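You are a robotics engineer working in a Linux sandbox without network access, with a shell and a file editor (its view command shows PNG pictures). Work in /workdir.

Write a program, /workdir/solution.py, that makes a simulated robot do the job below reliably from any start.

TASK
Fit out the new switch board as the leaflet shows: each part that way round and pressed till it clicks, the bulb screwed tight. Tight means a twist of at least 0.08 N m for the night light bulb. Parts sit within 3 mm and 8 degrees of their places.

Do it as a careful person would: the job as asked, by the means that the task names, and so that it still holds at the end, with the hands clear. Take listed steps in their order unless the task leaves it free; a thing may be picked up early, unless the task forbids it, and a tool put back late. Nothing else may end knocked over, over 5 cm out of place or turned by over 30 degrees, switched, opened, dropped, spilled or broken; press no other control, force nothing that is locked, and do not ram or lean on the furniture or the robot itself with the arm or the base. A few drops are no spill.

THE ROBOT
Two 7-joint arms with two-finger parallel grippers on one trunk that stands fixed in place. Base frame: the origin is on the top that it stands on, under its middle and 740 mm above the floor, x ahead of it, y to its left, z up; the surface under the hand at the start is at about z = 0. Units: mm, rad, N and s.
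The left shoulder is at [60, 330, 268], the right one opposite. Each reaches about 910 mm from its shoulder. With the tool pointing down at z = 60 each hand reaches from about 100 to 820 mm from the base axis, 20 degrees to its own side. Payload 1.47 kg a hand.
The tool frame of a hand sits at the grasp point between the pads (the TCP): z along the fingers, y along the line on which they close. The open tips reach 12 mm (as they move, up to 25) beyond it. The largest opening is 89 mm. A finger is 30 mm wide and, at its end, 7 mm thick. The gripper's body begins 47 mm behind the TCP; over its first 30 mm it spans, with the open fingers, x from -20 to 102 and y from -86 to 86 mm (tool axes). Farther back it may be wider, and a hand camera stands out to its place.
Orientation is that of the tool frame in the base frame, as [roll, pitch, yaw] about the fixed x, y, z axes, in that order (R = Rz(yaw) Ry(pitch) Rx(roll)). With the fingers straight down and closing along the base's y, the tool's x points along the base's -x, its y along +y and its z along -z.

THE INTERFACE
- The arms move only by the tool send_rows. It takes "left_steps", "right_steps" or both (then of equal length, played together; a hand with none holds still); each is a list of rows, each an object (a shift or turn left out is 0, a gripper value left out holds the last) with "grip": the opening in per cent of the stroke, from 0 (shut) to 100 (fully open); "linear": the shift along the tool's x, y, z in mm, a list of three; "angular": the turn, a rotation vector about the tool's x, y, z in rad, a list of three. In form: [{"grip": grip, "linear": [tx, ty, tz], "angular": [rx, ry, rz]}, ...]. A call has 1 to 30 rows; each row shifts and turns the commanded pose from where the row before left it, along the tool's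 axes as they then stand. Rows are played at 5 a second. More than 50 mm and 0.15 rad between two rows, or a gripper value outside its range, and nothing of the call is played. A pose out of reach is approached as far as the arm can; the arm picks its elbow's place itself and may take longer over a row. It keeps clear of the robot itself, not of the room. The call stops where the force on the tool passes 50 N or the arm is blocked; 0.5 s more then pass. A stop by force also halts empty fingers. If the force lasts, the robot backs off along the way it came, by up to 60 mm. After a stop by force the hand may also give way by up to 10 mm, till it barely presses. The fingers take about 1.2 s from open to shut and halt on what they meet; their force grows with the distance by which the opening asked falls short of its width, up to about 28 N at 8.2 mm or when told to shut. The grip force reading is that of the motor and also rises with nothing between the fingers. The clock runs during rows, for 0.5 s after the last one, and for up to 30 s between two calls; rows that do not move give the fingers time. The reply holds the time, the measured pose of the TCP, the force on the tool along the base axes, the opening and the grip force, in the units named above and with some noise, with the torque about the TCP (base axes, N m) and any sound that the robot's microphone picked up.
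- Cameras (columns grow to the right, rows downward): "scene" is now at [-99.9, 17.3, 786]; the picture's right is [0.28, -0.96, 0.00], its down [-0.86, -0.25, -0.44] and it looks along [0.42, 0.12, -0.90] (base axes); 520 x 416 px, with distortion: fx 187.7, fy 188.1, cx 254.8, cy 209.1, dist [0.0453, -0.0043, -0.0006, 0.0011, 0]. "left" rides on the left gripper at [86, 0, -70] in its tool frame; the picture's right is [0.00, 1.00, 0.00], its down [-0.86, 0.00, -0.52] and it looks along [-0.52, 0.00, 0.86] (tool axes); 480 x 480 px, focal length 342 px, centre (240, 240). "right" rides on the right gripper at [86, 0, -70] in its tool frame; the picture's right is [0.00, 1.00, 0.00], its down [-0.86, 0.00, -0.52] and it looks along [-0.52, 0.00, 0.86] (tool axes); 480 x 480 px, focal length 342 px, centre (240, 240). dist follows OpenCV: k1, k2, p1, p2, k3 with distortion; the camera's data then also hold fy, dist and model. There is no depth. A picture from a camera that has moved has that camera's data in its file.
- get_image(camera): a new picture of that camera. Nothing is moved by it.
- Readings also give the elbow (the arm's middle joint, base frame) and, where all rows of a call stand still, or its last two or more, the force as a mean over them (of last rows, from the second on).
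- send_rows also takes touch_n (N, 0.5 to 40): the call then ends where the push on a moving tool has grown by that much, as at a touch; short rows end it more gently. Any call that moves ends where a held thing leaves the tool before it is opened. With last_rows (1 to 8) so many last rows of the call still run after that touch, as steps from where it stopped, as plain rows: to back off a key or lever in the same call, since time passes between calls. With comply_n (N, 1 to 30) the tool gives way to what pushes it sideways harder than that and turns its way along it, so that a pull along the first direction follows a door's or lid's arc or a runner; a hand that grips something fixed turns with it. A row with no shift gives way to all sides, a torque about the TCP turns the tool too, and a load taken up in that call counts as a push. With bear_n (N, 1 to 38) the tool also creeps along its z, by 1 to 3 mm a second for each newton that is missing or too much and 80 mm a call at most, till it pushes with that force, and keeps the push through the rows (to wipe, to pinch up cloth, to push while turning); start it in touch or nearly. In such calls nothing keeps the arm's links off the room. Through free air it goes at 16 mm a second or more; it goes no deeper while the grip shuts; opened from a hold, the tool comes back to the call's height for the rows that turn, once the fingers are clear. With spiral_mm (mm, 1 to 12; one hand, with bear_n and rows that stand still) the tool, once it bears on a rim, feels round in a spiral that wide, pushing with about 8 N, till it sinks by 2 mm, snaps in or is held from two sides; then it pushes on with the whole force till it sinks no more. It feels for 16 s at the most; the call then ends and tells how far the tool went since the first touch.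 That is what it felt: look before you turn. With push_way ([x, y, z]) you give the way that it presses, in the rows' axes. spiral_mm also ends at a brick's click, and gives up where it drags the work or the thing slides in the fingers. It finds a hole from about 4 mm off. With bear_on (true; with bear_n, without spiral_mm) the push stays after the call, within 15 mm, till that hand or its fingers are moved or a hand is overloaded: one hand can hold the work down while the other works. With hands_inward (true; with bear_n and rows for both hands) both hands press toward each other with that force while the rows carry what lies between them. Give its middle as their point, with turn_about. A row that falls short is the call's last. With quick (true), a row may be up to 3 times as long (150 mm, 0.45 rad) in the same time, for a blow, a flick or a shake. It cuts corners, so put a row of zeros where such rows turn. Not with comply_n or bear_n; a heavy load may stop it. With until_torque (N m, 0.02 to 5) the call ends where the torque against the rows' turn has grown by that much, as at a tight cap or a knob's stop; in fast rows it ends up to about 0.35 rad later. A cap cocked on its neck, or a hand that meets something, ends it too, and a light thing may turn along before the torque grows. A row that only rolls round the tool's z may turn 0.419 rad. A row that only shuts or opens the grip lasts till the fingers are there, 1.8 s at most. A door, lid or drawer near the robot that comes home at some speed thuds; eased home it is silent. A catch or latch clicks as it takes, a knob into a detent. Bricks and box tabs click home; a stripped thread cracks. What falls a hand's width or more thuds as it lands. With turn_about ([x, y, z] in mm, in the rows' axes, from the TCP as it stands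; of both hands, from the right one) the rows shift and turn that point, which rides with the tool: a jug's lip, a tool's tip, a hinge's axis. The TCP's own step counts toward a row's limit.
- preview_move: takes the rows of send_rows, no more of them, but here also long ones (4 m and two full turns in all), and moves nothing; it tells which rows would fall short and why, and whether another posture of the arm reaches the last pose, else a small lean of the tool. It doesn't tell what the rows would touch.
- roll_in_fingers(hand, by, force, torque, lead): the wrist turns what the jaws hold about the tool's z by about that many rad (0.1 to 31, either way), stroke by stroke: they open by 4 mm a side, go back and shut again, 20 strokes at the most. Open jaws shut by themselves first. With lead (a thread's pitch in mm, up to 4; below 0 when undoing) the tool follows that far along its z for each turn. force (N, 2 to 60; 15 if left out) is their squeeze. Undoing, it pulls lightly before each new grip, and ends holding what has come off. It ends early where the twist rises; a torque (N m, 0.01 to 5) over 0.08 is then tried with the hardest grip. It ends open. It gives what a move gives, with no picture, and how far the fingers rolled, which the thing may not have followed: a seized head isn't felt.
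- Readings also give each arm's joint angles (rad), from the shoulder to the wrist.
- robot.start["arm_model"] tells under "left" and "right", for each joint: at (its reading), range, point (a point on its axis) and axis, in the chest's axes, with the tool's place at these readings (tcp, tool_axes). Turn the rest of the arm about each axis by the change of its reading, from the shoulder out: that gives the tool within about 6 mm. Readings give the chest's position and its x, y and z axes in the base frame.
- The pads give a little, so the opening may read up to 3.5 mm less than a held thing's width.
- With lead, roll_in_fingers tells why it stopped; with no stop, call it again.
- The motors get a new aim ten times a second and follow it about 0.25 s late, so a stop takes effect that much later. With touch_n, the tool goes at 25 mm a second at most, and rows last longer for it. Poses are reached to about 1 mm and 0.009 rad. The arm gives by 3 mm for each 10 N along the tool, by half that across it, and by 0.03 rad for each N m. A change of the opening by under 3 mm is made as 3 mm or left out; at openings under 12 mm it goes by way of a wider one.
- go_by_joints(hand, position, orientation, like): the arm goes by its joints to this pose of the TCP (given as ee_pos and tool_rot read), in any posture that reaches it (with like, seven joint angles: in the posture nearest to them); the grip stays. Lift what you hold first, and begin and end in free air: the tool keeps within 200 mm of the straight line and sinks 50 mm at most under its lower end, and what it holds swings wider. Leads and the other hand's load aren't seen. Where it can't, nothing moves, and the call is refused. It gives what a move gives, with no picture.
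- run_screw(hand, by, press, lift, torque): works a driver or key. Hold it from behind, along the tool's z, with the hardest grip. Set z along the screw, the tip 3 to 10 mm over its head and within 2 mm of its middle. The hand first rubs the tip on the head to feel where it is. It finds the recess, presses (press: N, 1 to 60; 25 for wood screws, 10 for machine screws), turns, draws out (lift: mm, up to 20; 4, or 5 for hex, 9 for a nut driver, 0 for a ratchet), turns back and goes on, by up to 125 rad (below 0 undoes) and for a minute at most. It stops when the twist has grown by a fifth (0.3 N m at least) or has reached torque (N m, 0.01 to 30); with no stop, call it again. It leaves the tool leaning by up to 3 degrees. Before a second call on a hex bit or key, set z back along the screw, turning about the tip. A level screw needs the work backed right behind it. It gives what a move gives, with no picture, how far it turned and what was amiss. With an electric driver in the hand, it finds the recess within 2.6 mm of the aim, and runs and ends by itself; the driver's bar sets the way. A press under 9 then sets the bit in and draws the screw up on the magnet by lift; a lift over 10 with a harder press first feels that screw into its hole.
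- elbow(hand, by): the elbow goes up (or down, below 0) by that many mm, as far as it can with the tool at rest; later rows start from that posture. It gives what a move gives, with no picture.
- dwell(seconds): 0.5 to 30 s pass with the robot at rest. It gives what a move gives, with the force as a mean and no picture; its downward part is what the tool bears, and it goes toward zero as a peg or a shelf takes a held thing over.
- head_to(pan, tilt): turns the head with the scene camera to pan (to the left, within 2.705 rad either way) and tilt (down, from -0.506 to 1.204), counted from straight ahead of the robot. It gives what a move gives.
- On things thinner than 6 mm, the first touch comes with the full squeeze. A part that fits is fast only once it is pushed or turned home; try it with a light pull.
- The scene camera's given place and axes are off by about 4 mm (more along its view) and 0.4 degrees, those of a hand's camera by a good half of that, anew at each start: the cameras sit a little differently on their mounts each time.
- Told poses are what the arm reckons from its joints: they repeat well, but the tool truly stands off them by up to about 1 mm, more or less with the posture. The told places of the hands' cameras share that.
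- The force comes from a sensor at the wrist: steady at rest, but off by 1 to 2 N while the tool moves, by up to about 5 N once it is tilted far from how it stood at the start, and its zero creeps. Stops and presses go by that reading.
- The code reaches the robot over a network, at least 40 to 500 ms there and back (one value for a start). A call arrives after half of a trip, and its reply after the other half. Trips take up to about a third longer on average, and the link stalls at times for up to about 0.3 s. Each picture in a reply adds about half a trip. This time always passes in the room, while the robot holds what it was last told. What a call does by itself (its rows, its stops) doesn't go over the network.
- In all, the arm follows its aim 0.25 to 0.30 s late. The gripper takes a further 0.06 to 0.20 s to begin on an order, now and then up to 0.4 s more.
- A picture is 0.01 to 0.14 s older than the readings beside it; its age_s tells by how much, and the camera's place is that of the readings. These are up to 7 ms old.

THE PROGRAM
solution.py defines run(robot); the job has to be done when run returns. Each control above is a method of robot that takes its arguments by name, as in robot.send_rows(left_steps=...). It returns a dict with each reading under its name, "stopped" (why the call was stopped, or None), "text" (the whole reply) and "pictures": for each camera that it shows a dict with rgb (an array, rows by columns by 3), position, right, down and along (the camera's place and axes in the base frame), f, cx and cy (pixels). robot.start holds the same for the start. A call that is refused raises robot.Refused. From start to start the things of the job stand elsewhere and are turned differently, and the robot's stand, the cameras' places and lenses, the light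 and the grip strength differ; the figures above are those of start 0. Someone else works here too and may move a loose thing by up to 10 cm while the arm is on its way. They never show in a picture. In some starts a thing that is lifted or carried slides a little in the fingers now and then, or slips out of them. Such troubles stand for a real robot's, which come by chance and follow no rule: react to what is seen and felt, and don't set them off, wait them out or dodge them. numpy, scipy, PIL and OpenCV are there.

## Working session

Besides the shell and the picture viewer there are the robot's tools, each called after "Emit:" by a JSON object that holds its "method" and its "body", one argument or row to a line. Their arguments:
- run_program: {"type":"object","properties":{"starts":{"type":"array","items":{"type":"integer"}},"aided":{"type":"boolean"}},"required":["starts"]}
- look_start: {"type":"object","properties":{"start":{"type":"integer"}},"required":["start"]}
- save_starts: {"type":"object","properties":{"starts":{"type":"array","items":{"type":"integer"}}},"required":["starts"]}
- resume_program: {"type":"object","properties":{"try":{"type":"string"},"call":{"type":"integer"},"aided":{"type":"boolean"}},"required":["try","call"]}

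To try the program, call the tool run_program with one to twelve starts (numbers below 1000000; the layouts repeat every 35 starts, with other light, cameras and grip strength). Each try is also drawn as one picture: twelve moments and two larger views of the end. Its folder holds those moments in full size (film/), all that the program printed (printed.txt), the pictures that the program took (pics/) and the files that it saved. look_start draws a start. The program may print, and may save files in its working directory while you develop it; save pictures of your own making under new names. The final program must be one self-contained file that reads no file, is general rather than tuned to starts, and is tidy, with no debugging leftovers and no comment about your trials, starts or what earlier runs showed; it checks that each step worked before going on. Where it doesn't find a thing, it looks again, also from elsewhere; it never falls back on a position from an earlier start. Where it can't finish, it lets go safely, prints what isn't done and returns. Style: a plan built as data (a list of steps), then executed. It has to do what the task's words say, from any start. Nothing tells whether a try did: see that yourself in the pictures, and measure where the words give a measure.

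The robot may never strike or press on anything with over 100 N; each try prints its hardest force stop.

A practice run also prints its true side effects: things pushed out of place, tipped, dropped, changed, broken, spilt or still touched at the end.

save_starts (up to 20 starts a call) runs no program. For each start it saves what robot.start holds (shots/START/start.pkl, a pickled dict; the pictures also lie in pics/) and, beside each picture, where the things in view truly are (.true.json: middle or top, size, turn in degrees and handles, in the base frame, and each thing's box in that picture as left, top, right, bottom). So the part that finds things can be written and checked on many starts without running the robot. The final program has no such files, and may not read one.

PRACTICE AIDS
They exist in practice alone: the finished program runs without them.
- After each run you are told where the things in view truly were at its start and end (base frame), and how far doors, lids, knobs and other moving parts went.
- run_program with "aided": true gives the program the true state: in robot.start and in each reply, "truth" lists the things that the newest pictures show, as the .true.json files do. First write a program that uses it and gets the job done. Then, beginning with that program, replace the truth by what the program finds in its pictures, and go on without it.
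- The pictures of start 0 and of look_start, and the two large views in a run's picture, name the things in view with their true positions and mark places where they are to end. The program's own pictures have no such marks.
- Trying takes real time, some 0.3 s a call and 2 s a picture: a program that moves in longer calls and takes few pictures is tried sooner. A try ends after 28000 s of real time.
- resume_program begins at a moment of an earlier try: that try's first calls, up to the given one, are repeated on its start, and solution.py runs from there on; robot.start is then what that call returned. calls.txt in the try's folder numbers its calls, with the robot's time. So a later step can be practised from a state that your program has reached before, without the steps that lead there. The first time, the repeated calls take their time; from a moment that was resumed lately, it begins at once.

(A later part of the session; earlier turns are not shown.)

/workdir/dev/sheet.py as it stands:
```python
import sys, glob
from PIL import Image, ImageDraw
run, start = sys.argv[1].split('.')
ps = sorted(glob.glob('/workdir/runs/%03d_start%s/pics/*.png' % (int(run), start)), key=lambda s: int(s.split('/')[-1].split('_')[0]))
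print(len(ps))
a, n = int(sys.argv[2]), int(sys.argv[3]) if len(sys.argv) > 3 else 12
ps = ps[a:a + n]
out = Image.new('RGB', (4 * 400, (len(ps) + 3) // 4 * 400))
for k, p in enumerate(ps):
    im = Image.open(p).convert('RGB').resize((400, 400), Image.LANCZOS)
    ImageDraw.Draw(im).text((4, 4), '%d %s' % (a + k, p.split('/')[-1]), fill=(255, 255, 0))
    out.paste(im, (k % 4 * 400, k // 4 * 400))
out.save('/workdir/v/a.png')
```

View /workdir/v/b.png

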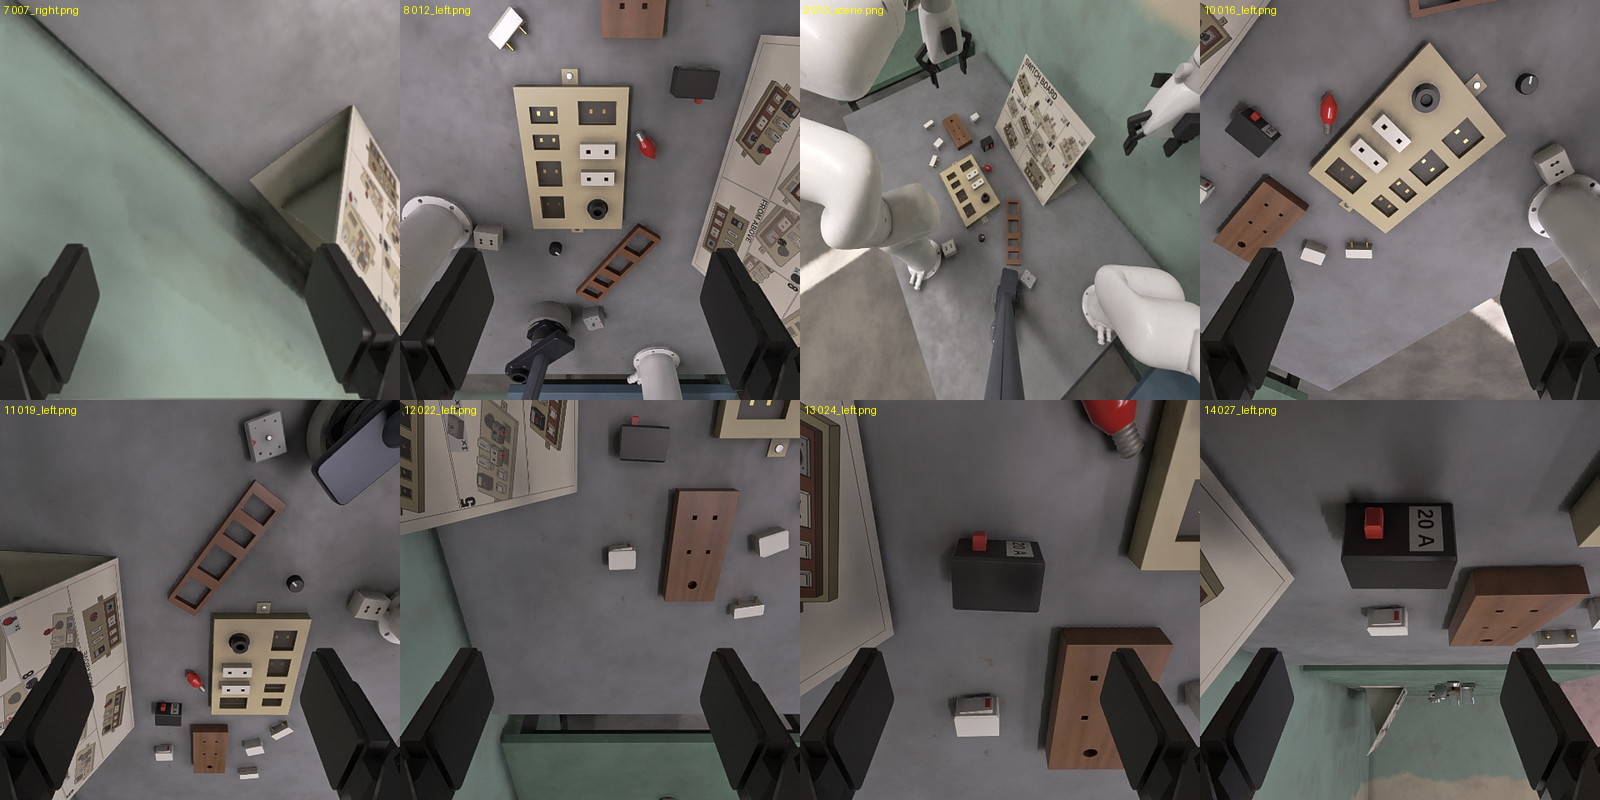

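Emit:
{"method": "run_program", "body": {
  "starts": [5271,5272,5274,5275,5276,5277,5278,5279,5280,5281,5282,5283],
  "aided": false
}}

```text
start 5271: the program ran to its end; ended at 749 s after 364 calls; force stops 0; side effects: none; picture: runs/040_start5271/film.png
truly, at the start (base frame, mm): small circuit breaker middle [408.0, 467.0, 17.0], turned 17.0 degrees; fuse carrier middle [692.0, 283.0, 10.0], turned 139.0 degrees; fuse carrier middle [505.0, 70.0, 10.0], turned -48.0 degrees; switch module middle [636.0, 476.0, 12.0], turned -124.0 degrees; switch module middle [246.0, 359.0, 12.0], turned -144.0 degrees; socket module middle [176.0, 232.0, 15.0], turned -42.0 degrees; fan speed module middle [410.0, 38.0, 21.0], turned 43.0 degrees; face frame middle [289.0, -158.0, 8.0], turned -20.0 degrees; fan speed knob middle [171.0, 86.0, 9.0], turned 22.0 degrees; night light bulb middle [499.0, 181.0, 12.0], turned -28.0 degrees; switch board leaflet middle [636.0, 1.0, 133.0], turned -137.0 degrees; parts block middle [622.0, 325.0, 12.0], turned -135.0 degrees
truly, at the end (base frame, mm): small circuit breaker middle [462.0, 228.0, 34.0], turned -135.0 degrees; fuse carrier middle [390.0, 156.0, 41.0], turned -135.0 degrees; fuse carrier middle [423.0, 189.0, 41.0], turned 45.0 degrees; switch module middle [403.0, 283.0, 27.0], turned -135.0 degrees; switch module middle [373.0, 253.0, 27.0], turned -135.0 degrees; socket module middle [334.0, 214.0, 25.0], turned -135.0 degrees; fan speed module middle [288.0, 168.0, 31.0], turned -135.0 degrees; face frame middle [343.0, 223.0, 30.0], turned -135.0 degrees; fan speed knob middle [288.0, 168.0, 49.0], turned -135.0 degrees; night light bulb middle [344.0, 111.0, 54.0], turned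 -115.0 degrees; switch board leaflet middle [636.0, 1.0, 133.0], turned -137.0 degrees; parts block middle [622.0, 325.0, 12.0], turned -135.0 degrees
The switch board is fitted out.

start 5272: the program ran to its end; ended at 754 s after 340 calls; force stops 0; side effects: none; picture: runs/040_start5272/film.png
truly, at the start (base frame, mm): small circuit breaker middle [643.0, 519.0, 17.0], turned 163.0 degrees; fuse carrier middle [542.0, 240.0, 10.0], turned -126.0 degrees; fuse carrier middle [475.0, 211.0, 10.0], turned -22.0 degrees; switch module middle [402.0, 90.0, 12.0], turned 130.0 degrees; switch module middle [348.0, 410.0, 12.0], turned 58.0 degrees; socket module middle [262.0, 389.0, 15.0], turned 172.0 degrees; fan speed module middle [6.0, 98.0, 21.0], turned -153.0 degrees; face frame middle [162.0, -50.0, 8.0], turned 80.0 degrees; fan speed knob middle [110.0, 143.0, 9.0], turned -85.0 degrees; night light bulb middle [635.0, 295.0, 12.0], turned 161.0 degrees; switch board leaflet middle [581.0, 34.0, 133.0], turned -137.0 degrees; parts block middle [572.0, 352.0, 12.0], turned -134.0 degrees
truly, at the end (base frame, mm): small circuit breaker middle [426.0, 264.0, 34.0], turned -134.0 degrees; fuse carrier middle [388.0, 225.0, 41.0], turned 45.0 degrees; fuse carrier middle [354.0, 191.0, 41.0], turned -135.0 degrees; switch module middle [368.0, 318.0, 27.0], turned -135.0 degrees; switch module middle [338.0, 288.0, 27.0], turned -135.0 degrees; socket module middle [299.0, 250.0, 25.0], turned -135.0 degrees; fan speed module middle [252.0, 203.0, 31.0], turned -135.0 degrees; face frame middle [308.0, 258.0, 30.0], turned -135.0 degrees; fan speed knob middle [252.0, 203.0, 49.0], turned -135.0 degrees; night light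 bulb middle [309.0, 146.0, 54.0], turned 32.0 degrees; switch board leaflet middle [581.0, 34.0, 133.0], turned -137.0 degrees; parts block middle [572.0, 352.0, 12.0], turned -134.0 degrees
The switch board is fitted out.

start 5274: the program ran to its end; ended at 634 s after 340 calls; force stops 0; side effects: none; picture: runs/040_start5274/film.png
truly, at the start (base frame, mm): small circuit breaker middle [587.0, 176.0, 17.0], turned -134.0 degrees; fuse carrier middle [515.0, 126.0, 10.0], turned -147.0 degrees; fuse carrier middle [425.0, 28.0, 10.0], turned -144.0 degrees; switch module middle [704.0, 181.0, 12.0], turned 129.0 degrees; switch module middle [738.0, 503.0, 12.0], turned 81.0 degrees; socket module middle [183.0, 269.0, 15.0], turned 83.0 degrees; fan speed module middle [338.0, -22.0, 21.0], turned 30.0 degrees; face frame middle [146.0, -131.0, 8.0], turned -130.0 degrees; fan speed knob middle [197.0, 31.0, 9.0], turned -177.0 degrees; night light bulb middle [450.0, 454.0, 12.0], turned 166.0 degrees; switch board leaflet middle [539.0, -107.0, 133.0], turned -131.0 degrees; parts block middle [622.0, 325.0, 12.0], turned -135.0 degrees
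truly, at the end (base frame, mm): small circuit breaker middle [462.0, 228.0, 34.0], turned -135.0 degrees; fuse carrier middle [390.0, 156.0, 41.0], turned -135.0 degrees; fuse carrier middle [423.0, 189.0, 41.0], turned -135.0 degrees; switch module middle [403.0, 283.0, 27.0], turned -135.0 degrees; switch module middle [373.0, 253.0, 27.0], turned -135.0 degrees; socket module middle [334.0, 214.0, 25.0], turned 45.0 degrees; fan speed module middle [288.0, 168.0, 31.0], turned -135.0 degrees; face frame middle [343.0, 223.0, 30.0], turned -135.0 degrees; fan speed knob middle [288.0, 168.0, 49.0], turned -137.0 degrees; night light bulb middle [344.0, 111.0, 54.0], turned -137.0 degrees; switch board leaflet middle [539.0, -107.0, 133.0], turned -131.0 degrees; parts block middle [622.0, 325.0, 12.0], turned -135.0 degrees
The switch board is fitted out.

start 5275: the program ran to its end; ended at 867 s after 411 calls; force stops 0; side effects: none; picture: runs/040_start5275/film.png
truly, at the start (base frame, mm): small circuit breaker middle [553.0, 188.0, 17.0], turned 171.0 degrees; fuse carrier middle [679.0, 518.0, 10.0], turned 8.0 degrees; fuse carrier middle [508.0, 87.0, 10.0], turned 82.0 degrees; switch module middle [634.0, 465.0, 12.0], turned 4.0 degrees; switch module middle [330.0, 438.0, 12.0], turned 100.0 degrees; socket module middle [128.0, -39.0, 15.0], turned -155.0 degrees; fan speed module middle [117.0, 103.0, 21.0], turned -122.0 degrees; face frame middle [238.0, -115.0, 8.0], turned -126.0 degrees; fan speed knob middle [176.0, 246.0, 9.0], turned 99.0 degrees; night light bulb middle [573.0, 386.0, 12.0], turned -3.0 degrees; switch board leaflet middle [587.0, -29.0, 133.0], turned -135.0 degrees
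truly, at the end (base frame, mm): small circuit breaker middle [462.0, 228.0, 34.0], turned -135.0 degrees; fuse carrier middle [423.0, 189.0, 41.0], turned -135.0 degrees; fuse carrier middle [390.0, 156.0, 41.0], turned -135.0 degrees; switch module middle [373.0, 253.0, 27.0], turned -135.0 degrees; switch module middle [403.0, 283.0, 27.0], turned -135.0 degrees; socket module middle [334.0, 214.0, 25.0], turned -135.0 degrees; fan speed module middle [288.0, 168.0, 31.0], turned -135.0 degrees; face frame middle [343.0, 223.0, 30.0], turned -135.0 degrees; fan speed knob middle [288.0, 167.0, 49.0], turned -138.0 degrees; night light bulb middle [344.0, 111.0, 54.0], turned 10.0 degrees; switch board leaflet middle [587.0, -29.0, 133.0], turned -135.0 degrees; parts block middle [622.0, 325.0, 12.0], turned -135.0 degrees
fit the circuit breaker: the circuit breaker is not where it was
fit the right switch module: the switch module has slipped out of the fingers
The switch board is fitted out.

start 5276: the program ran to its end; ended at 696 s after 337 calls; force stops 0; side effects: none; picture: runs/040_start5276/film.png
truly, at the start (base frame, mm): small circuit breaker middle [680.0, 475.0, 17.0], turned 14.0 degrees; fuse carrier middle [369.0, 384.0, 10.0], turned 119.0 degrees; fuse carrier middle [335.0, 210.0, 27.0], turned -158.0 degrees; switch module middle [433.0, 414.0, 12.0], turned 24.0 degrees; switch module middle [508.0, 479.0, 12.0], turned -47.0 degrees; socket module middle [215.0, 247.0, 15.0], turned -2.0 degrees; fan speed module middle [328.0, -31.0, 21.0], turned -158.0 degrees; face frame middle [189.0, -157.0, 8.0], turned -161.0 degrees; fan speed knob middle [161.0, 145.0, 9.0], turned 150.0 degrees; night light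 bulb middle [706.0, 355.0, 12.0], turned 17.0 degrees; switch board leaflet middle [659.0, 34.0, 133.0], turned -147.0 degrees
truly, at the end (base frame, mm): small circuit breaker middle [462.0, 228.0, 34.0], turned -135.0 degrees; fuse carrier middle [390.0, 156.0, 41.0], turned -135.0 degrees; fuse carrier middle [423.0, 189.0, 41.0], turned -135.0 degrees; switch module middle [403.0, 283.0, 27.0], turned -135.0 degrees; switch module middle [373.0, 253.0, 27.0], turned -135.0 degrees; socket module middle [334.0, 214.0, 25.0], turned 45.0 degrees; fan speed module middle [288.0, 168.0, 31.0], turned -135.0 degrees; face frame middle [343.0, 223.0, 30.0], turned -135.0 degrees; fan speed knob middle [288.0, 168.0, 49.0], turned -134.0 degrees; night light bulb middle [344.0, 111.0, 54.0], turned -28.0 degrees; parts block middle [606.0, 313.0, 12.0], turned -147.0 degrees; switch board leaflet middle [659.0, 34.0, 133.0], turned -147.0 degrees
The switch board is fitted out.

start 5277: the program ran to its end; ended at 732 s after 382 calls; force stops 0; side effects: none; picture: runs/040_start5277/film.png
truly, at the start (base frame, mm): small circuit breaker middle [691.0, 445.0, 17.0], turned 5.0 degrees; fuse carrier middle [709.0, 292.0, 10.0], turned 20.0 degrees; fuse carrier middle [749.0, 327.0, 10.0], turned 27.0 degrees; switch module middle [488.0, 522.0, 12.0], turned -137.0 degrees; switch module middle [550.0, 590.0, 12.0], turned 132.0 degrees; socket module middle [414.0, -15.0, 15.0], turned 140.0 degrees; fan speed module middle [235.0, 312.0, 21.0], turned -89.0 degrees; face frame middle [224.0, -102.0, 8.0], turned -98.0 degrees; fan speed knob middle [145.0, 42.0, 9.0], turned -9.0 degrees; night light bulb middle [521.0, 400.0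, 12.0], turned 132.0 degrees; switch board leaflet middle [616.0, -39.0, 133.0], turned -137.0 degrees; parts block middle [557.0, 355.0, 12.0], turned -131.0 degrees
truly, at the end (base frame, mm): small circuit breaker middle [462.0, 228.0, 34.0], turned -135.0 degrees; fuse carrier middle [390.0, 156.0, 41.0], turned -135.0 degrees; fuse carrier middle [423.0, 189.0, 41.0], turned 45.0 degrees; switch module middle [403.0, 283.0, 28.0], turned -135.0 degrees; switch module middle [373.0, 253.0, 27.0], turned -135.0 degrees; socket module middle [334.0, 214.0, 25.0], turned 45.0 degrees; fan speed module middle [288.0, 168.0, 31.0], turned -135.0 degrees; face frame middle [343.0, 223.0, 30.0], turned -135.0 degrees; fan speed knob middle [288.0, 168.0, 49.0], turned -135.0 degrees; night light bulb middle [344.0, 111.0, 54.0], turned -47.0 degrees; switch board leaflet middle [616.0, -39.0, 133.0], turned -137.0 degrees; parts block middle [557.0, 355.0, 12.0], turned -131.0 degrees
The switch board is fitted out.

start 5278: the program ran to its end; ended at 607 s after 342 calls; force stops 0; side effects: none; picture: runs/040_start5278/film.png
truly, at the start (base frame, mm): small circuit breaker middle [497.0, 383.0, 17.0], turned -57.0 degrees; fuse carrier middle [348.0, 316.0, 10.0], turned 160.0 degrees; fuse carrier middle [441.0, 324.0, 16.0], turned 32.0 degrees; switch module middle [400.0, 33.0, 12.0], turned 176.0 degrees; switch module middle [607.0, 455.0, 12.0], turned -121.0 degrees; socket module middle [103.0, 140.0, 15.0], turned -10.0 degrees; fan speed module middle [300.0, -5.0, 21.0], turned 121.0 degrees; face frame middle [123.0, -125.0, 8.0], turned -72.0 degrees; fan speed knob middle [267.0, 304.0, 9.0], turned -34.0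 degrees; night light bulb middle [549.0, 207.0, 12.0], turned 13.0 degrees; switch board leaflet middle [595.0, -30.0, 133.0], turned -138.0 degrees; parts block middle [636.0, 271.0, 12.0], turned -122.0 degrees
truly, at the end (base frame, mm): small circuit breaker middle [462.0, 228.0, 34.0], turned -135.0 degrees; fuse carrier middle [423.0, 189.0, 41.0], turned -135.0 degrees; fuse carrier middle [390.0, 156.0, 41.0], turned -135.0 degrees; switch module middle [403.0, 283.0, 27.0], turned -135.0 degrees; switch module middle [373.0, 253.0, 28.0], turned -135.0 degrees; socket module middle [334.0, 214.0, 25.0], turned 45.0 degrees; fan speed module middle [288.0, 168.0, 31.0], turned -135.0 degrees; face frame middle [343.0, 223.0, 30.0], turned -135.0 degrees; fan speed knob middle [288.0, 168.0, 49.0], turned -135.0 degrees; night light bulb middle [344.0, 111.0, 54.0], turned -139.0 degrees; switch board leaflet middle [595.0, -30.0, 133.0], turned -138.0 degrees; parts block middle [636.0, 271.0, 12.0], turned -122.0 degrees
The switch board is fitted out.

start 5279: the program ran to its end; ended at 682 s after 362 calls; force stops 0; side effects: none; picture: runs/040_start5279/film.png
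truly, at the start (base frame, mm): small circuit breaker middle [736.0, 405.0, 17.0], turned -161.0 degrees; fuse carrier middle [504.0, 136.0, 10.0], turned 101.0 degrees; fuse carrier middle [485.0, 484.0, 10.0], turned -101.0 degrees; switch module middle [428.0, 49.0, 12.0], turned 111.0 degrees; switch module middle [321.0, 335.0, 12.0], turned 163.0 degrees; socket module middle [268.0, 14.0, 15.0], turned 150.0 degrees; fan speed module middle [370.0, -15.0, 21.0], turned -52.0 degrees; face frame middle [111.0, -138.0, 8.0], turned 180.0 degrees; fan speed knob middle [152.0, 87.0, 9.0], turned 100.0 degrees; night light bulb middle [643.0, 240.0, 12.0], turned -19.0 degrees; switch board leaflet middle [525.0, -88.0, 133.0], turned -134.0 degrees; parts block middle [622.0, 325.0, 12.0], turned -135.0 degrees
truly, at the end (base frame, mm): small circuit breaker middle [462.0, 228.0, 34.0], turned -135.0 degrees; fuse carrier middle [390.0, 156.0, 41.0], turned -135.0 degrees; fuse carrier middle [423.0, 189.0, 41.0], turned 45.0 degrees; switch module middle [403.0, 283.0, 27.0], turned -135.0 degrees; switch module middle [373.0, 253.0, 28.0], turned -135.0 degrees; socket module middle [334.0, 214.0, 25.0], turned -135.0 degrees; fan speed module middle [288.0, 168.0, 31.0], turned -135.0 degrees; face frame middle [343.0, 223.0, 30.0], turned -135.0 degrees; fan speed knob middle [288.0, 168.0, 49.0], turned -136.0 degrees; night light bulb middle [344.0, 111.0, 54.0], turned 30.0 degrees; switch board leaflet middle [525.0, -88.0, 133.0], turned -134.0 degrees; parts block middle [622.0, 325.0, 12.0], turned -135.0 degrees
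fit the left fuse carrier: the fingers did not close squarely on the fuse carrier
The switch board is fitted out.

start 5280: the program ran to its end; ended at 1558 s after 585 calls; force stops 0; side effects: none; picture: runs/040_start5280/film.png
truly, at the start (base frame, mm): small circuit breaker middle [215.0, -265.0, 17.0], turned 27.0 degrees; fuse carrier middle [163.0, 160.0, 10.0], turned 114.0 degrees; fuse carrier middle [342.0, -92.0, 27.0], turned -84.0 degrees; switch module middle [308.0, -358.0, 12.0], turned -102.0 degrees; switch module middle [52.0, -97.0, 12.0], turned -80.0 degrees; socket module middle [602.0, -276.0, 15.0], turned 65.0 degrees; fan speed module middle [529.0, -115.0, 21.0], turned 136.0 degrees; face frame middle [621.0, -454.0, 8.0], turned -102.0 degrees; fan speed knob middle [602.0, -179.0, 9.0], turned -64.0 degrees; night light bulb middle [34.0, 79.0, 12.0], turned -162.0 degrees; switch board leaflet middle [632.0, 7.0, 133.0], turned -49.0 degrees; parts block middle [240.0, 57.0, 12.0], turned -45.0 degrees
truly, at the end (base frame, mm): small circuit breaker middle [337.0, -104.0, 34.0], turned -45.0 degrees; fuse carrier middle [410.0, -176.0, 41.0], turned -45.0 degrees; fuse carrier middle [377.0, -142.0, 41.0], turned 135.0 degrees; switch module middle [283.0, -162.0, 28.0], turned -46.0 degrees; switch module middle [265.0, 66.0, 36.0], turned -37.0 degrees; socket module middle [602.0, -276.0, 15.0], turned 65.0 degrees; fan speed module middle [529.0, -115.0, 21.0], turned 136.0 degrees; face frame middle [621.0, -454.0, 8.0], turned -102.0 degrees; fan speed knob middle [602.0, -179.0, 9.0], turned -64.0 degrees; night light bulb middle [34.0, 79.0, 12.0], turned -162.0 degrees; parts block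 middle [240.0, 57.0, 12.0], turned -45.0 degrees; switch board leaflet middle [632.0, 7.0, 133.0], turned -49.0 degrees
fit the right switch module: the switch module is nowhere to be seen
fit the right switch module: the switch module is nowhere to be seen
fit the right switch module: the switch module is nowhere to be seen
fit the right switch module: the switch module is nowhere to be seen
fit the right switch module: the switch module is nowhere to be seen
fit the right switch module: the switch module is nowhere to be seen
fit the right switch module: the switch module is nowhere to be seen
Not done: fit the right switch module; fit the socket module; fit the fan speed module; fit the face frame; fit the fan speed knob; screw in the night light bulb; check the board

start 5281: the program ran to its end; ended at 736 s after 374 calls; force stops 0; side effects: none; picture: runs/040_start5281/film.png
truly, at the start (base frame, mm): small circuit breaker middle [423.0, 407.0, 17.0], turned 78.0 degrees; fuse carrier middle [459.0, 519.0, 10.0], turned -25.0 degrees; fuse carrier middle [378.0, 127.0, 16.0], turned -64.0 degrees; switch module middle [522.0, 236.0, 12.0], turned -58.0 degrees; switch module middle [613.0, 254.0, 12.0], turned -171.0 degrees; socket module middle [112.0, 52.0, 15.0], turned -71.0 degrees; fan speed module middle [98.0, -45.0, 21.0], turned -152.0 degrees; face frame middle [293.0, -35.0, 8.0], turned -147.0 degrees; fan speed knob middle [150.0, 189.0, 9.0], turned -175.0 degrees; night light bulb middle [659.0, 516.0, 12.0], turned -98.0 degrees; switch board leaflet middle [626.0, 51.0, 133.0], turned -134.0 degrees; parts block middle [587.0, 361.0, 12.0], turned -135.0 degrees
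truly, at the end (base frame, mm): small circuit breaker middle [426.0, 264.0, 34.0], turned -135.0 degrees; fuse carrier middle [355.0, 191.0, 41.0], turned -135.0 degrees; fuse carrier middle [388.0, 224.0, 41.0], turned -135.0 degrees; switch module middle [338.0, 288.0, 27.0], turned -135.0 degrees; switch module middle [367.0, 318.0, 27.0], turned -135.0 degrees; socket module middle [299.0, 250.0, 26.0], turned -135.0 degrees; fan speed module middle [252.0, 203.0, 31.0], turned -135.0 degrees; face frame middle [308.0, 258.0, 30.0], turned -135.0 degrees; fan speed knob middle [252.0, 203.0, 49.0], turned -134.0 degrees; night light bulb middle [309.0, 146.0, 54.0], turned -74.0 degrees; parts block middle [587.0, 361.0, 12.0], turned -135.0 degrees; switch board leaflet middle [626.0, 51.0, 133.0], turned -134.0 degrees
The switch board is fitted out.

start 5282: the program ran to its end; ended at 682 s after 358 calls; force stops 0; side effects: none; picture: runs/040_start5282/film.png
truly, at the start (base frame, mm): small circuit breaker middle [597.0, 447.0, 17.0], turned -159.0 degrees; fuse carrier middle [328.0, 351.0, 10.0], turned 158.0 degrees; fuse carrier middle [663.0, 274.0, 10.0], turned -47.0 degrees; switch module middle [484.0, 329.0, 12.0], turned 17.0 degrees; switch module middle [710.0, 486.0, 12.0], turned 104.0 degrees; socket module middle [267.0, -167.0, 15.0], turned -109.0 degrees; fan speed module middle [108.0, 148.0, 21.0], turned 64.0 degrees; face frame middle [126.0, -91.0, 8.0], turned -156.0 degrees; fan speed knob middle [202.0, 243.0, 9.0], turned -134.0 degrees; night light bulb middle [464.0, 391.0, 12.0], turned 43.0 degrees; switch board leaflet middle [606.0, 20.0, 133.0], turned -136.0 degrees
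truly, at the end (base frame, mm): small circuit breaker middle [462.0, 228.0, 34.0], turned -135.0 degrees; fuse carrier middle [390.0, 156.0, 41.0], turned -135.0 degrees; fuse carrier middle [423.0, 189.0, 41.0], turned -135.0 degrees; switch module middle [373.0, 253.0, 27.0], turned -135.0 degrees; switch module middle [403.0, 283.0, 28.0], turned -135.0 degrees; socket module middle [334.0, 214.0, 25.0], turned -135.0 degrees; fan speed module middle [288.0, 168.0, 31.0], turned -135.0 degrees; face frame middle [343.0, 223.0, 30.0], turned -135.0 degrees; fan speed knob middle [288.0, 168.0, 49.0], turned -134.0 degrees; night light bulb middle [344.0, 111.0, 54.0], turned -137.0 degrees; switch board leaflet middle [606.0, 20.0, 133.0], turned -136.0 degrees; parts block middle [622.0, 325.0, 12.0], turned -135.0 degrees
fit the fan speed module: the right arm was stopped: stopped (right hand): the held thing left the tool; the commanded pose is now the measured one
backing off: the fan speed module has slipped out of the fingers
The switch board is fitted out.

start 5283: the program ran to its end; ended at 757 s after 362 calls; force stops 0; side effects: none; picture: runs/040_start5283/film.png
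truly, at the start (base frame, mm): small circuit breaker middle [209.0, -74.0, 17.0], turned 131.0 degrees; fuse carrier middle [99.0, 146.0, 10.0], turned -130.0 degrees; fuse carrier middle [336.0, 80.0, 10.0], turned -93.0 degrees; switch module middle [121.0, -201.0, 12.0], turned 40.0 degrees; switch module middle [13.0, -119.0, 12.0], turned -168.0 degrees; socket module middle [188.0, -258.0, 15.0], turned -47.0 degrees; fan speed module middle [281.0, -271.0, 21.0], turned -86.0 degrees; face frame middle [643.0, -301.0, 8.0], turned -42.0 degrees; fan speed knob middle [506.0, -334.0, 9.0], turned -144.0 degrees; night light bulb middle [323.0, -118.0, 38.0], turned 170.0 degrees; switch board leaflet middle [629.0, -11.0, 133.0], turned -53.0 degrees; parts block middle [240.0, 57.0, 12.0], turned -45.0 degrees
truly, at the end (base frame, mm): small circuit breaker middle [337.0, -104.0, 34.0], turned -45.0 degrees; fuse carrier middle [410.0, -176.0, 41.0], turned -45.0 degrees; fuse carrier middle [377.0, -143.0, 41.0], turned -45.0 degrees; switch module middle [313.0, -193.0, 28.0], turned -45.0 degrees; switch module middle [283.0, -163.0, 27.0], turned -45.0 degrees; socket module middle [352.0, -231.0, 25.0], turned -45.0 degrees; fan speed module middle [398.0, -278.0, 31.0], turned -45.0 degrees; face frame middle [343.0, -223.0, 30.0], turned -45.0 degrees; fan speed knob middle [398.0, -278.0, 49.0], turned -42.0 degrees; night light bulb middle [455.0, -221.0, 54.0], turned 110.0 degrees; parts block middle [240.0, 57.0, 12.0], turned -45.0 degrees; switch board leaflet middle [629.0, -11.0, 133.0], turned -53.0 degrees
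The switch board is fitted out.
```

```bash
cd /workdir && python3 dev/sheet.py 40.5280 3 12 && cp v/a.png v/b.png; ls runs/040_start5280/pics | grep png | tr '\n' ' '; cat dev/rp.py; cat dev/wrap.py
```

```text
222
000_left.png 000_right.png 000_scene.png 001_scene.png 002_left.png 003_right.png 006_left.png 007_right.png 011_right.png 012_scene.png 015_right.png 017_right.png 020_right.png 023_right.png 026_right.png 028_right.png 031_right.png 034_right.png 037_right.png 043_right.png 049_right.png 058_right.png 060_right.png 067_right.png 073_right.png 075_right.png 090_right.png 094_right.png 099_right.png 105_right.png 108_right.png 120_right.png 123_right.png 128_right.png 133_right.png 141_right.png 143_right.png 146_right.png 149_right.png 151_right.png 153_right.png 156_right.png 159_right.png 161_right.png 163_right.png 166_right.png 168_right.png 170_right.png 174_right.png 177_right.png 180_right.png 184_right.png 189_right.png 191_right.png 193_right.png 199_right.png 205_right.png 207_right.png 219_right.png 225_left.png 230_left.png 234_left.png 243_left.png 246_left.png 250_left.png 254_left.png 258_left.png 261_left.png 264_left.png 268_right.png 274_right.png 280_right.png 282_right.png 295_right.png 298_right.png 302_right.png 305_right.png 308_right.png 311_right.png 313_right.png 315_right.png 317_right.png 320_right.png 322_right.png 325_right.png 327_right.png 329_right.png 331_right.png 334_right.png 336_right.png 338_right.png 340_right.png 343_right.png 345_right.png 347_right.png 349_right.png 351_right.png 353_right.png 355_right.png 357_right.png 359_right.png 361_right.png 364_right.png 366_right.png 368_right.png 370_right.png 372_right.png 374_right.png 376_right.png 378_right.png 381_right.png 383_right.png 386_right.png 388_right.png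 390_right.png 392_right.png 394_right.png 396_right.png 400_right.png 403_right.png 405_right.png 407_right.png 410_right.png 412_right.png 415_right.png 417_right.png 420_right.png 424_right.png 427_right.png 429_right.png 431_right.png 433_right.png 435_right.png 438_right.png 441_right.png 443_right.png 445_right.png 448_right.png 450_right.png 452_right.png 454_right.png 456_right.png 459_right.png 463_right.png 467_right.png 470_right.png 472_right.png 475_right.png 477_right.png 479_right.png 481_right.png 483_right.png 485_right.png 487_right.png 489_right.png 491_right.png 493_right.png 495_right.png 501_right.png 505_right.png 507_right.png 509_right.png 512_right.png 515_right.png 517_right.png 519_right.png 521_right.png 524_right.png 526_right.png 528_right.png 530_right.png 532_right.png 534_right.png 537_right.png 539_right.png 541_right.png 543_right.png 545_right.png 547_right.png 549_right.png 551_right.png 553_right.png 555_right.png 557_right.png 559_right.png 561_right.png 563_right.png 565_right.png 568_right.png 570_right.png 572_right.png 574_right.png 576_right.png 578_right.png 580_right.png 582_right.png 584_right.png 586_right.png 588_right.png 590_right.png 593_right.png 595_right.png 597_right.png 599_right.png 601_right.png 603_right.png 606_right.png 610_right.png 614_right.png 616_right.png 618_right.png 620_right.png 622_right.png 624_right.png 626_right.png 629_right.png 632_right.png 634_right.png 636_right.png 638_right.png 640_right.png 642_right.png from lib import *
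from PIL import Image
KINDS={k.name:k for k in PARTS+(BOARD,BLOCK,LEAFLET)}
class Fake:
    class Refused(Exception): pass
    def __init__(self,st): self.start=st
class Run:
    def __init__(self,n):
        n=str(n).split('.'); self.dir=glob.glob(f'/workdir/runs/{int(n[0]):03d}_'+('start'+n[1] if len(n)>1 else '*'))[0]; self.s=int(self.dir.split('start')[1].split('_')[0])
        self.log=pickle.load(open(self.dir+'/log.pkl','rb'))
        self.files=sorted([f for f in glob.glob(self.dir+'/pics/*.png') if '/000_' not in f],key=lambda f:int(os.path.basename(f).split('_')[0]))
        self.st=pickle.load(open(self.dir+'/start.pkl','rb')) if os.path.exists(self.dir+'/start.pkl') else start(self.s%35)
    def state(self,k):
        e=self.log[k-1]; f=Fitter(Fake(self.st)); f.link.reading=e['reading']; room=f.room; room.unknown=e['unknown']
        room.things=[Thing(KINDS[n],p,z,m,s) for n,p,z,m,s in e['things']]
        if room.things: room.board=room.things[0]; room.fixtures.append(Thing(WALL.kind,room.board.pose))
        for h in f.hands:
            d=e['hands'][h.side]; h.mounts=list(d['mounts']); h.bench_colour=d['bench']; h.hold=d['hold']; h.parking=d['parking']; h.load=None if d['load'] is None else room.things[d['load']]; h.aim=h.pose
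        f.hand=next((h for h in f.hands if h.side==e['camera']),f.hand)
        pic=dict(e['picture'],rgb=np.array(Image.open(self.files[k-1]).convert('RGB')))
        f.link.picture=lambda c:pic
        f.truth=e['truth']
        return f,(f.scene_view() if e['camera']=='scene' else f.hand.look())
def brief(t):
    if t is None: return 'None'
    R = t.pose
    return '%s@%s up%s yaw%.0f m%.2f z%.1f' % (t.kind.name.replace(' ', '_'), t.middle.round(1), R[2, :3].round(2).tolist(), math.degrees(math.atan2(R[1, 1], R[0, 1])), t.match, t.zoom)
if __name__=='__main__':
    # rp.py run[:pic,pic..] ... [-o overlay]
    ims=[]
    for a in sys.argv[1:]:
        if a[0]=='-': continue
        n,ks=a.split(':'); r=Run(n)
        for k in map(int,ks.split(',')):
            f,v=r.state(k); ims.append(overlay(v,f.room.things if '-o' in sys.argv else [],1.25,label=f'{n}:{k}'))
    cols=3 if len(ims)>4 else 2
    while len(ims)%cols: ims.append(ims[0]*0)
    ims=[cv2.resize(i,(600,600)) for i in ims]
    Image.fromarray(np.vstack([np.hstack(ims[i:i+cols]) for i in range(0,len(ims),cols)])).save('/workdir/v/a.png')


# ======================================================================== development logging
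import pickle, time, traceback
np.set_printoptions(precision=1, suppress=True, linewidth=200)
STATE = {'n': 0, 'pic': 0, 'log': [], 'f': None, 'cpu': time.process_time(), 'depth': 0}
LOGFILE = open('log.txt', 'w')
_print = print
def print(*a, **k):
    _print(*a, file=LOGFILE, flush=True)
    if not k and len(str(a)) < 400: _print(*a)
def brief(t):
    if t is None: return 'None'
    R = t.pose
    return '%s@%s up%s yaw%.0f m%.2f z%.1f' % (t.kind.name.replace(' ', '_'), t.middle, R[2, :3].round(2).tolist(), math.degrees(math.atan2(R[1, 1], R[0, 1])), t.match, t.zoom)
def say(*a): print('  ' * STATE['depth'], *a, flush=True)
def dump(t): return None if t is None else (t.kind.name, t.pose.copy(), t.zoom, t.match, t.seat)
_call = Link.call
def call(self, control, **a):
    cpu = time.process_time() - STATE['cpu']
    try: r = _call(self, control, **a)
    except Trouble as e:
        say('REFUSED', str(e)[26:50], *([np.round(self.reading[a['hand'] + '_joint angles'], 2).tolist(), np.round(a['like'], 2).tolist()] if 'like' in a else [])); raise
    STATE['n'] += 1
    if r.get('time_s', 0) > STATE.get('t0', 0) + 700: raise TimeoutError
    f = STATE['f']
    if control == 'get_image':
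        STATE['pic'] += 1
        say('#%d pic%d %s cpu%.0f' % (STATE['n'], STATE['pic'], a['camera'], cpu))
        if f: STATE['log'].append(dict(n=STATE['n'], pic=STATE['pic'], camera=a['camera'], truth=r.get('truth'),
            picture={k: v for k, v in r['pictures'][a['camera']].items() if k != 'rgb'},
            reading={k: v for k, v in self.reading.items() if k not in ('pictures', 'truth', 'text')}, things=[dump(t) for t in f.room.things], unknown=f.room.unknown,
            hands={h.side: dict(mounts=list(h.mounts), bench=h.bench_colour, hold=h.hold, parking=h.parking, load=f.room.things.index(h.load) if h.load in f.room.things else None) for h in f.hands}))
    else:
        side = a.get('hand') or ('left' if 'left_steps' in a else 'right')
        rows = a.get(side + '_steps', [])
        o = {k: v for k, v in a.items() if not k.endswith('_steps') and k not in ('hand', 'like', 'orientation', 'position', 'push_way')}
        if rows and 'grip' in rows[0]: o['grip'] = round(rows[0]['grip'])
        say('#%d t%.0f' % (STATE['n'], r.get('time_s', -1)), side[0], control[:4], len(rows) or '', o or '', np.array(r[side + '_ee_pos']), 'F', np.array(r[side + '_force']), 'w', r[side + '_width'],
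            ('HEARD ' + str(r['heard'])) if r.get('heard') else '', ('STOP ' + str(r['stopped'])[:70]) if r['stopped'] else '', 'cpu%.0f' % cpu if cpu > 1.5 else '')
        if control == 'roll_in_fingers' or 'spiral_mm' in a: say({k: v for k, v in r.items() if not k.startswith(('left', 'right', 'chest', 'head', 'time')) and k not in ('text', 'pictures', 'truth')})
    STATE['cpu'] = time.process_time()
    return r
Link.call = call
def show(v):
    if isinstance(v, Thing): return brief(v)
    if isinstance(v, Kind): return v.name
    if isinstance(v, Move): return 'Move %s cost%.1f w%.0f open%.0f/%.0f lean%.0f/%.0f' % (v.hand.side, v.cost, v.width, v.source.opening, v.target.opening, *[math.degrees(math.acos(min(1, -(e.pose @ v.grip)[2, 2]))) for e in (v.source, v.target)])
    if isinstance(v, (float, np.floating)): return '%.2f' % v
    if isinstance(v, (int, bool, np.bool_, str)): return str(v)
    if isinstance(v, np.ndarray) and v.shape == (3,): return str(v)
    return ''
def traced(owner, name, after=None):
    old = owner[name] if isinstance(owner, dict) else getattr(owner, name)
    def new(*a, **k):
        if not after and name not in ('plan_move', 'line_up'): say('>' + name, *[s for s in map(show, a) if s][:1])
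        STATE['depth'] += 1
        f = STATE['f']; before = (f.hand.hold, f.room.board and f.room.board.pose, list(f.room.things)) if f else None
        try: r = old(*a, **k)
        finally: STATE['depth'] -= 1
        extra = after(f, before, *a) if after else ''
        if show(r) or extra: say('<' + name, show(r), extra)
        return r
    if isinstance(owner, dict): owner[name] = new
    else: setattr(owner, name, new)
def twist(T): return '%s %sdeg' % (T[:3, 3], np.degrees(rotation_vector(T)))
traced(globals(), 'plan_move'); traced(globals(), 'find_board'); traced(globals(), 'find_leaflet')
for n in ('notice', 'review'): traced(globals(), n, lambda f, b, *a: ''.join('\n' + '  ' * STATE['depth'] + '     ' + s for s in ['- ' + brief(t) for t in b[2] if t not in f.room.things] + ['+ ' + brief(t) for t in f.room.things if t not in b[2]]))
for n in ('inspect', 'sweep', 'look_at'): traced(Scout, n)
for n in ('pick', 'put_down', 'set_aside', 'press', 'back_off', 'line_up', 'height_over', 'shove'):
    if hasattr(Fitter, n): traced(Fitter, n)
traced(Fitter, 'confirm', lambda f, b, s, t: brief(t))
traced(Fitter, 'see_hold', lambda f, b, *a: twist(inverse(b[0]) @ f.hand.hold))
traced(Fitter, 'see_seat', lambda f, b, s, v, seat: twist(inverse(b[1] @ seat) @ f.room.board.pose @ seat))
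_identify = identify
def identify(*a):
    g = _identify(*a); say('identify', *['%.0f %s' % (x.score, brief(x.thing)) for x in [g[0]] + [y for y in g if not alike(y.thing, g[0].thing)][:1]]); return g
_rate = refit
def refit(view, thing, *a):
    pose, rating = _rate(view, thing, *a)
    if traceback.extract_stack(limit=2)[0].name != 'review': say('refit', thing.kind.name, 'e%.2f c%.2f s%.2f' % (rating.edges, rating.colours, rating.shown))
    return pose, rating
_init = Fitter.__init__
def init(self, robot): _init(self, robot); STATE['f'] = self
Fitter.__init__ = init
_carry_out = carry_out
def carry_out(fitter, step):
    print('=====', step.what, flush=True); STATE['t0'] = fitter.link.reading['time_s']
    try:
        ok = _carry_out(fitter, step)
        if not ok: STATE['fails'] = STATE.get('fails', 0) + 1; print('FAILED', step.what)
        return ok or (step in FITTING and STATE['fails'] < 2)
    finally: pickle.dump(STATE['log'], open('log.pkl', 'wb'))
_run = run
ATTEMPTS = 6
def run(robot):
    pickle.dump({k: v for k, v in robot.start.items() if k != 'pictures'}, open('start.pkl', 'wb'))
    try: _run(robot)
    except Exception as e: print(traceback.format_exc() + ' ' * 400); print(repr(e))
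```

View /workdir/v/b.png

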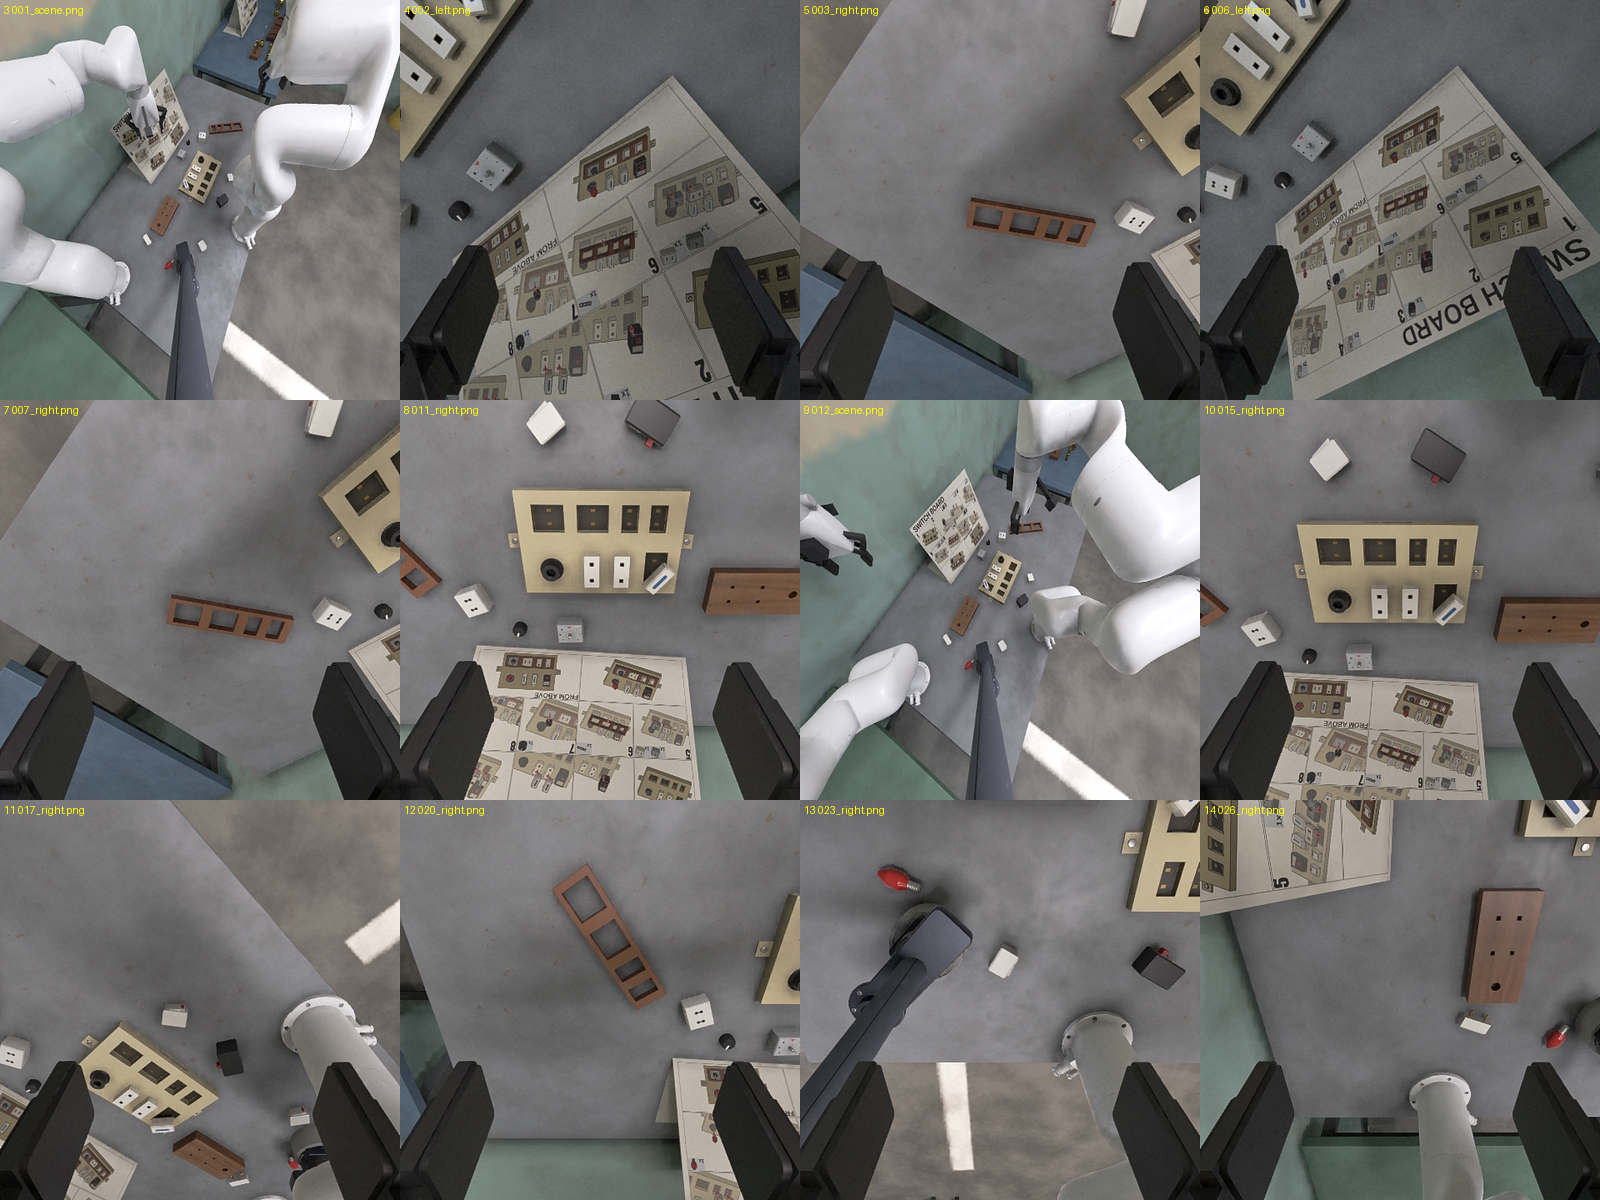

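```bash
cd /workdir && python3 dev/sheet.py 40.5280 15 12 && cp v/a.png v/b.png; python3 dev/sheet.py 40.5280 66 12 && cp v/a.png v/c.png; cat dev/lib.py; cat runs/040_start5280/pics/026_right.json
```

```text
222
222
import glob, glob as _g, pickle, json, time, os, sys
for _f in sorted(_g.glob('/workdir/src/*.py')):
    exec(compile(open(_f).read(), _f, 'exec'))
sys.path.insert(0,'/workdir/dev')
from util import load, save, tile, plane, rect
np.set_printoptions(precision=2, suppress=True, linewidth=170)
def overlay(view, things, sc=2, crop=None, size=None, gamma=1.0, label=None, dots=True):
    im=cv2.resize(view.rgb,None,fx=sc,fy=sc,interpolation=cv2.INTER_CUBIC)
    if gamma!=1: im=(255*(im/255.)**gamma).astype(np.uint8)
    for t in things:
        P,a,w=edge_samples(view,t.kind.shape,t.pose,[o for o in things if o is not t])
        if dots:
          for u in (view.pixels(P)+.5)*sc-.5:
            if abs(u).max()<1e4: cv2.circle(im,tuple((u*16).astype(int)),12,(0,255,0),-1,cv2.LINE_AA,4)
        if crop is None:
            u=(view.pixels(t.middle)*sc)
            if abs(u).max()<1e4: cv2.putText(im,t.kind.name[:6]+t.kind.name[-2:]+' %.2f'%t.match,tuple(u.astype(int)+[10,-15]),0,.45,(255,255,0),1)
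    if crop is not None:
        c=(view.pixels(crop)+.5)*sc
        im=cv2.getRectSubPix(im,(size,size),tuple(map(float,np.round(c)+.5)))
    if label:
        for k,l in enumerate(str(label).split('\n')): cv2.putText(im,l,(3,14+15*k),0,.45,(255,255,0),1)
    return im
def mkview(d, corr=np.zeros(6)):
    v=View(d,told_camera(d)@nudge(corr))
    if 'dist' not in d:
        tool=told_camera(d)@inverse(CAMERA)
        v.screens=[Thing(fingers(88.8),tool)]
    G=v.ground_map(0); bench=v.free&(np.hypot(G[...,0]-330,G[...,1])<520)&~v.cover(v.screens,3)
    v.sort_colours(bench,np.median(v.log[bench] if bench.sum()>1000 else v.log.reshape(-1,3),0))
    return v
def yaw_of(T): return math.degrees(math.atan2(T[1,0],T[0,0]))
STARTS=[s for s in range(35) if s!=23]
def start(s): return pickle.load(open(f'/workdir/shots/{s}/start.pkl','rb'))
def truth(s): return json.load(open(f'/workdir/shots/{s}/pics/000_scene.true.json'))['things']

say=print
def twist(T): return '%s %sdeg' % (T[:3, 3].round(1), np.degrees(rotation_vector(T)).round(1))
{"position": [451.8, 51.1, 414.8], "right": [-0.711, -0.7032, 0.0025], "down": [-0.6016, 0.6102, 0.5154], "along": [-0.3639, 0.365, -0.857], "f": 341.8, "cx": 240.0, "cy": 240.0, "age_s": 0.029}
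```

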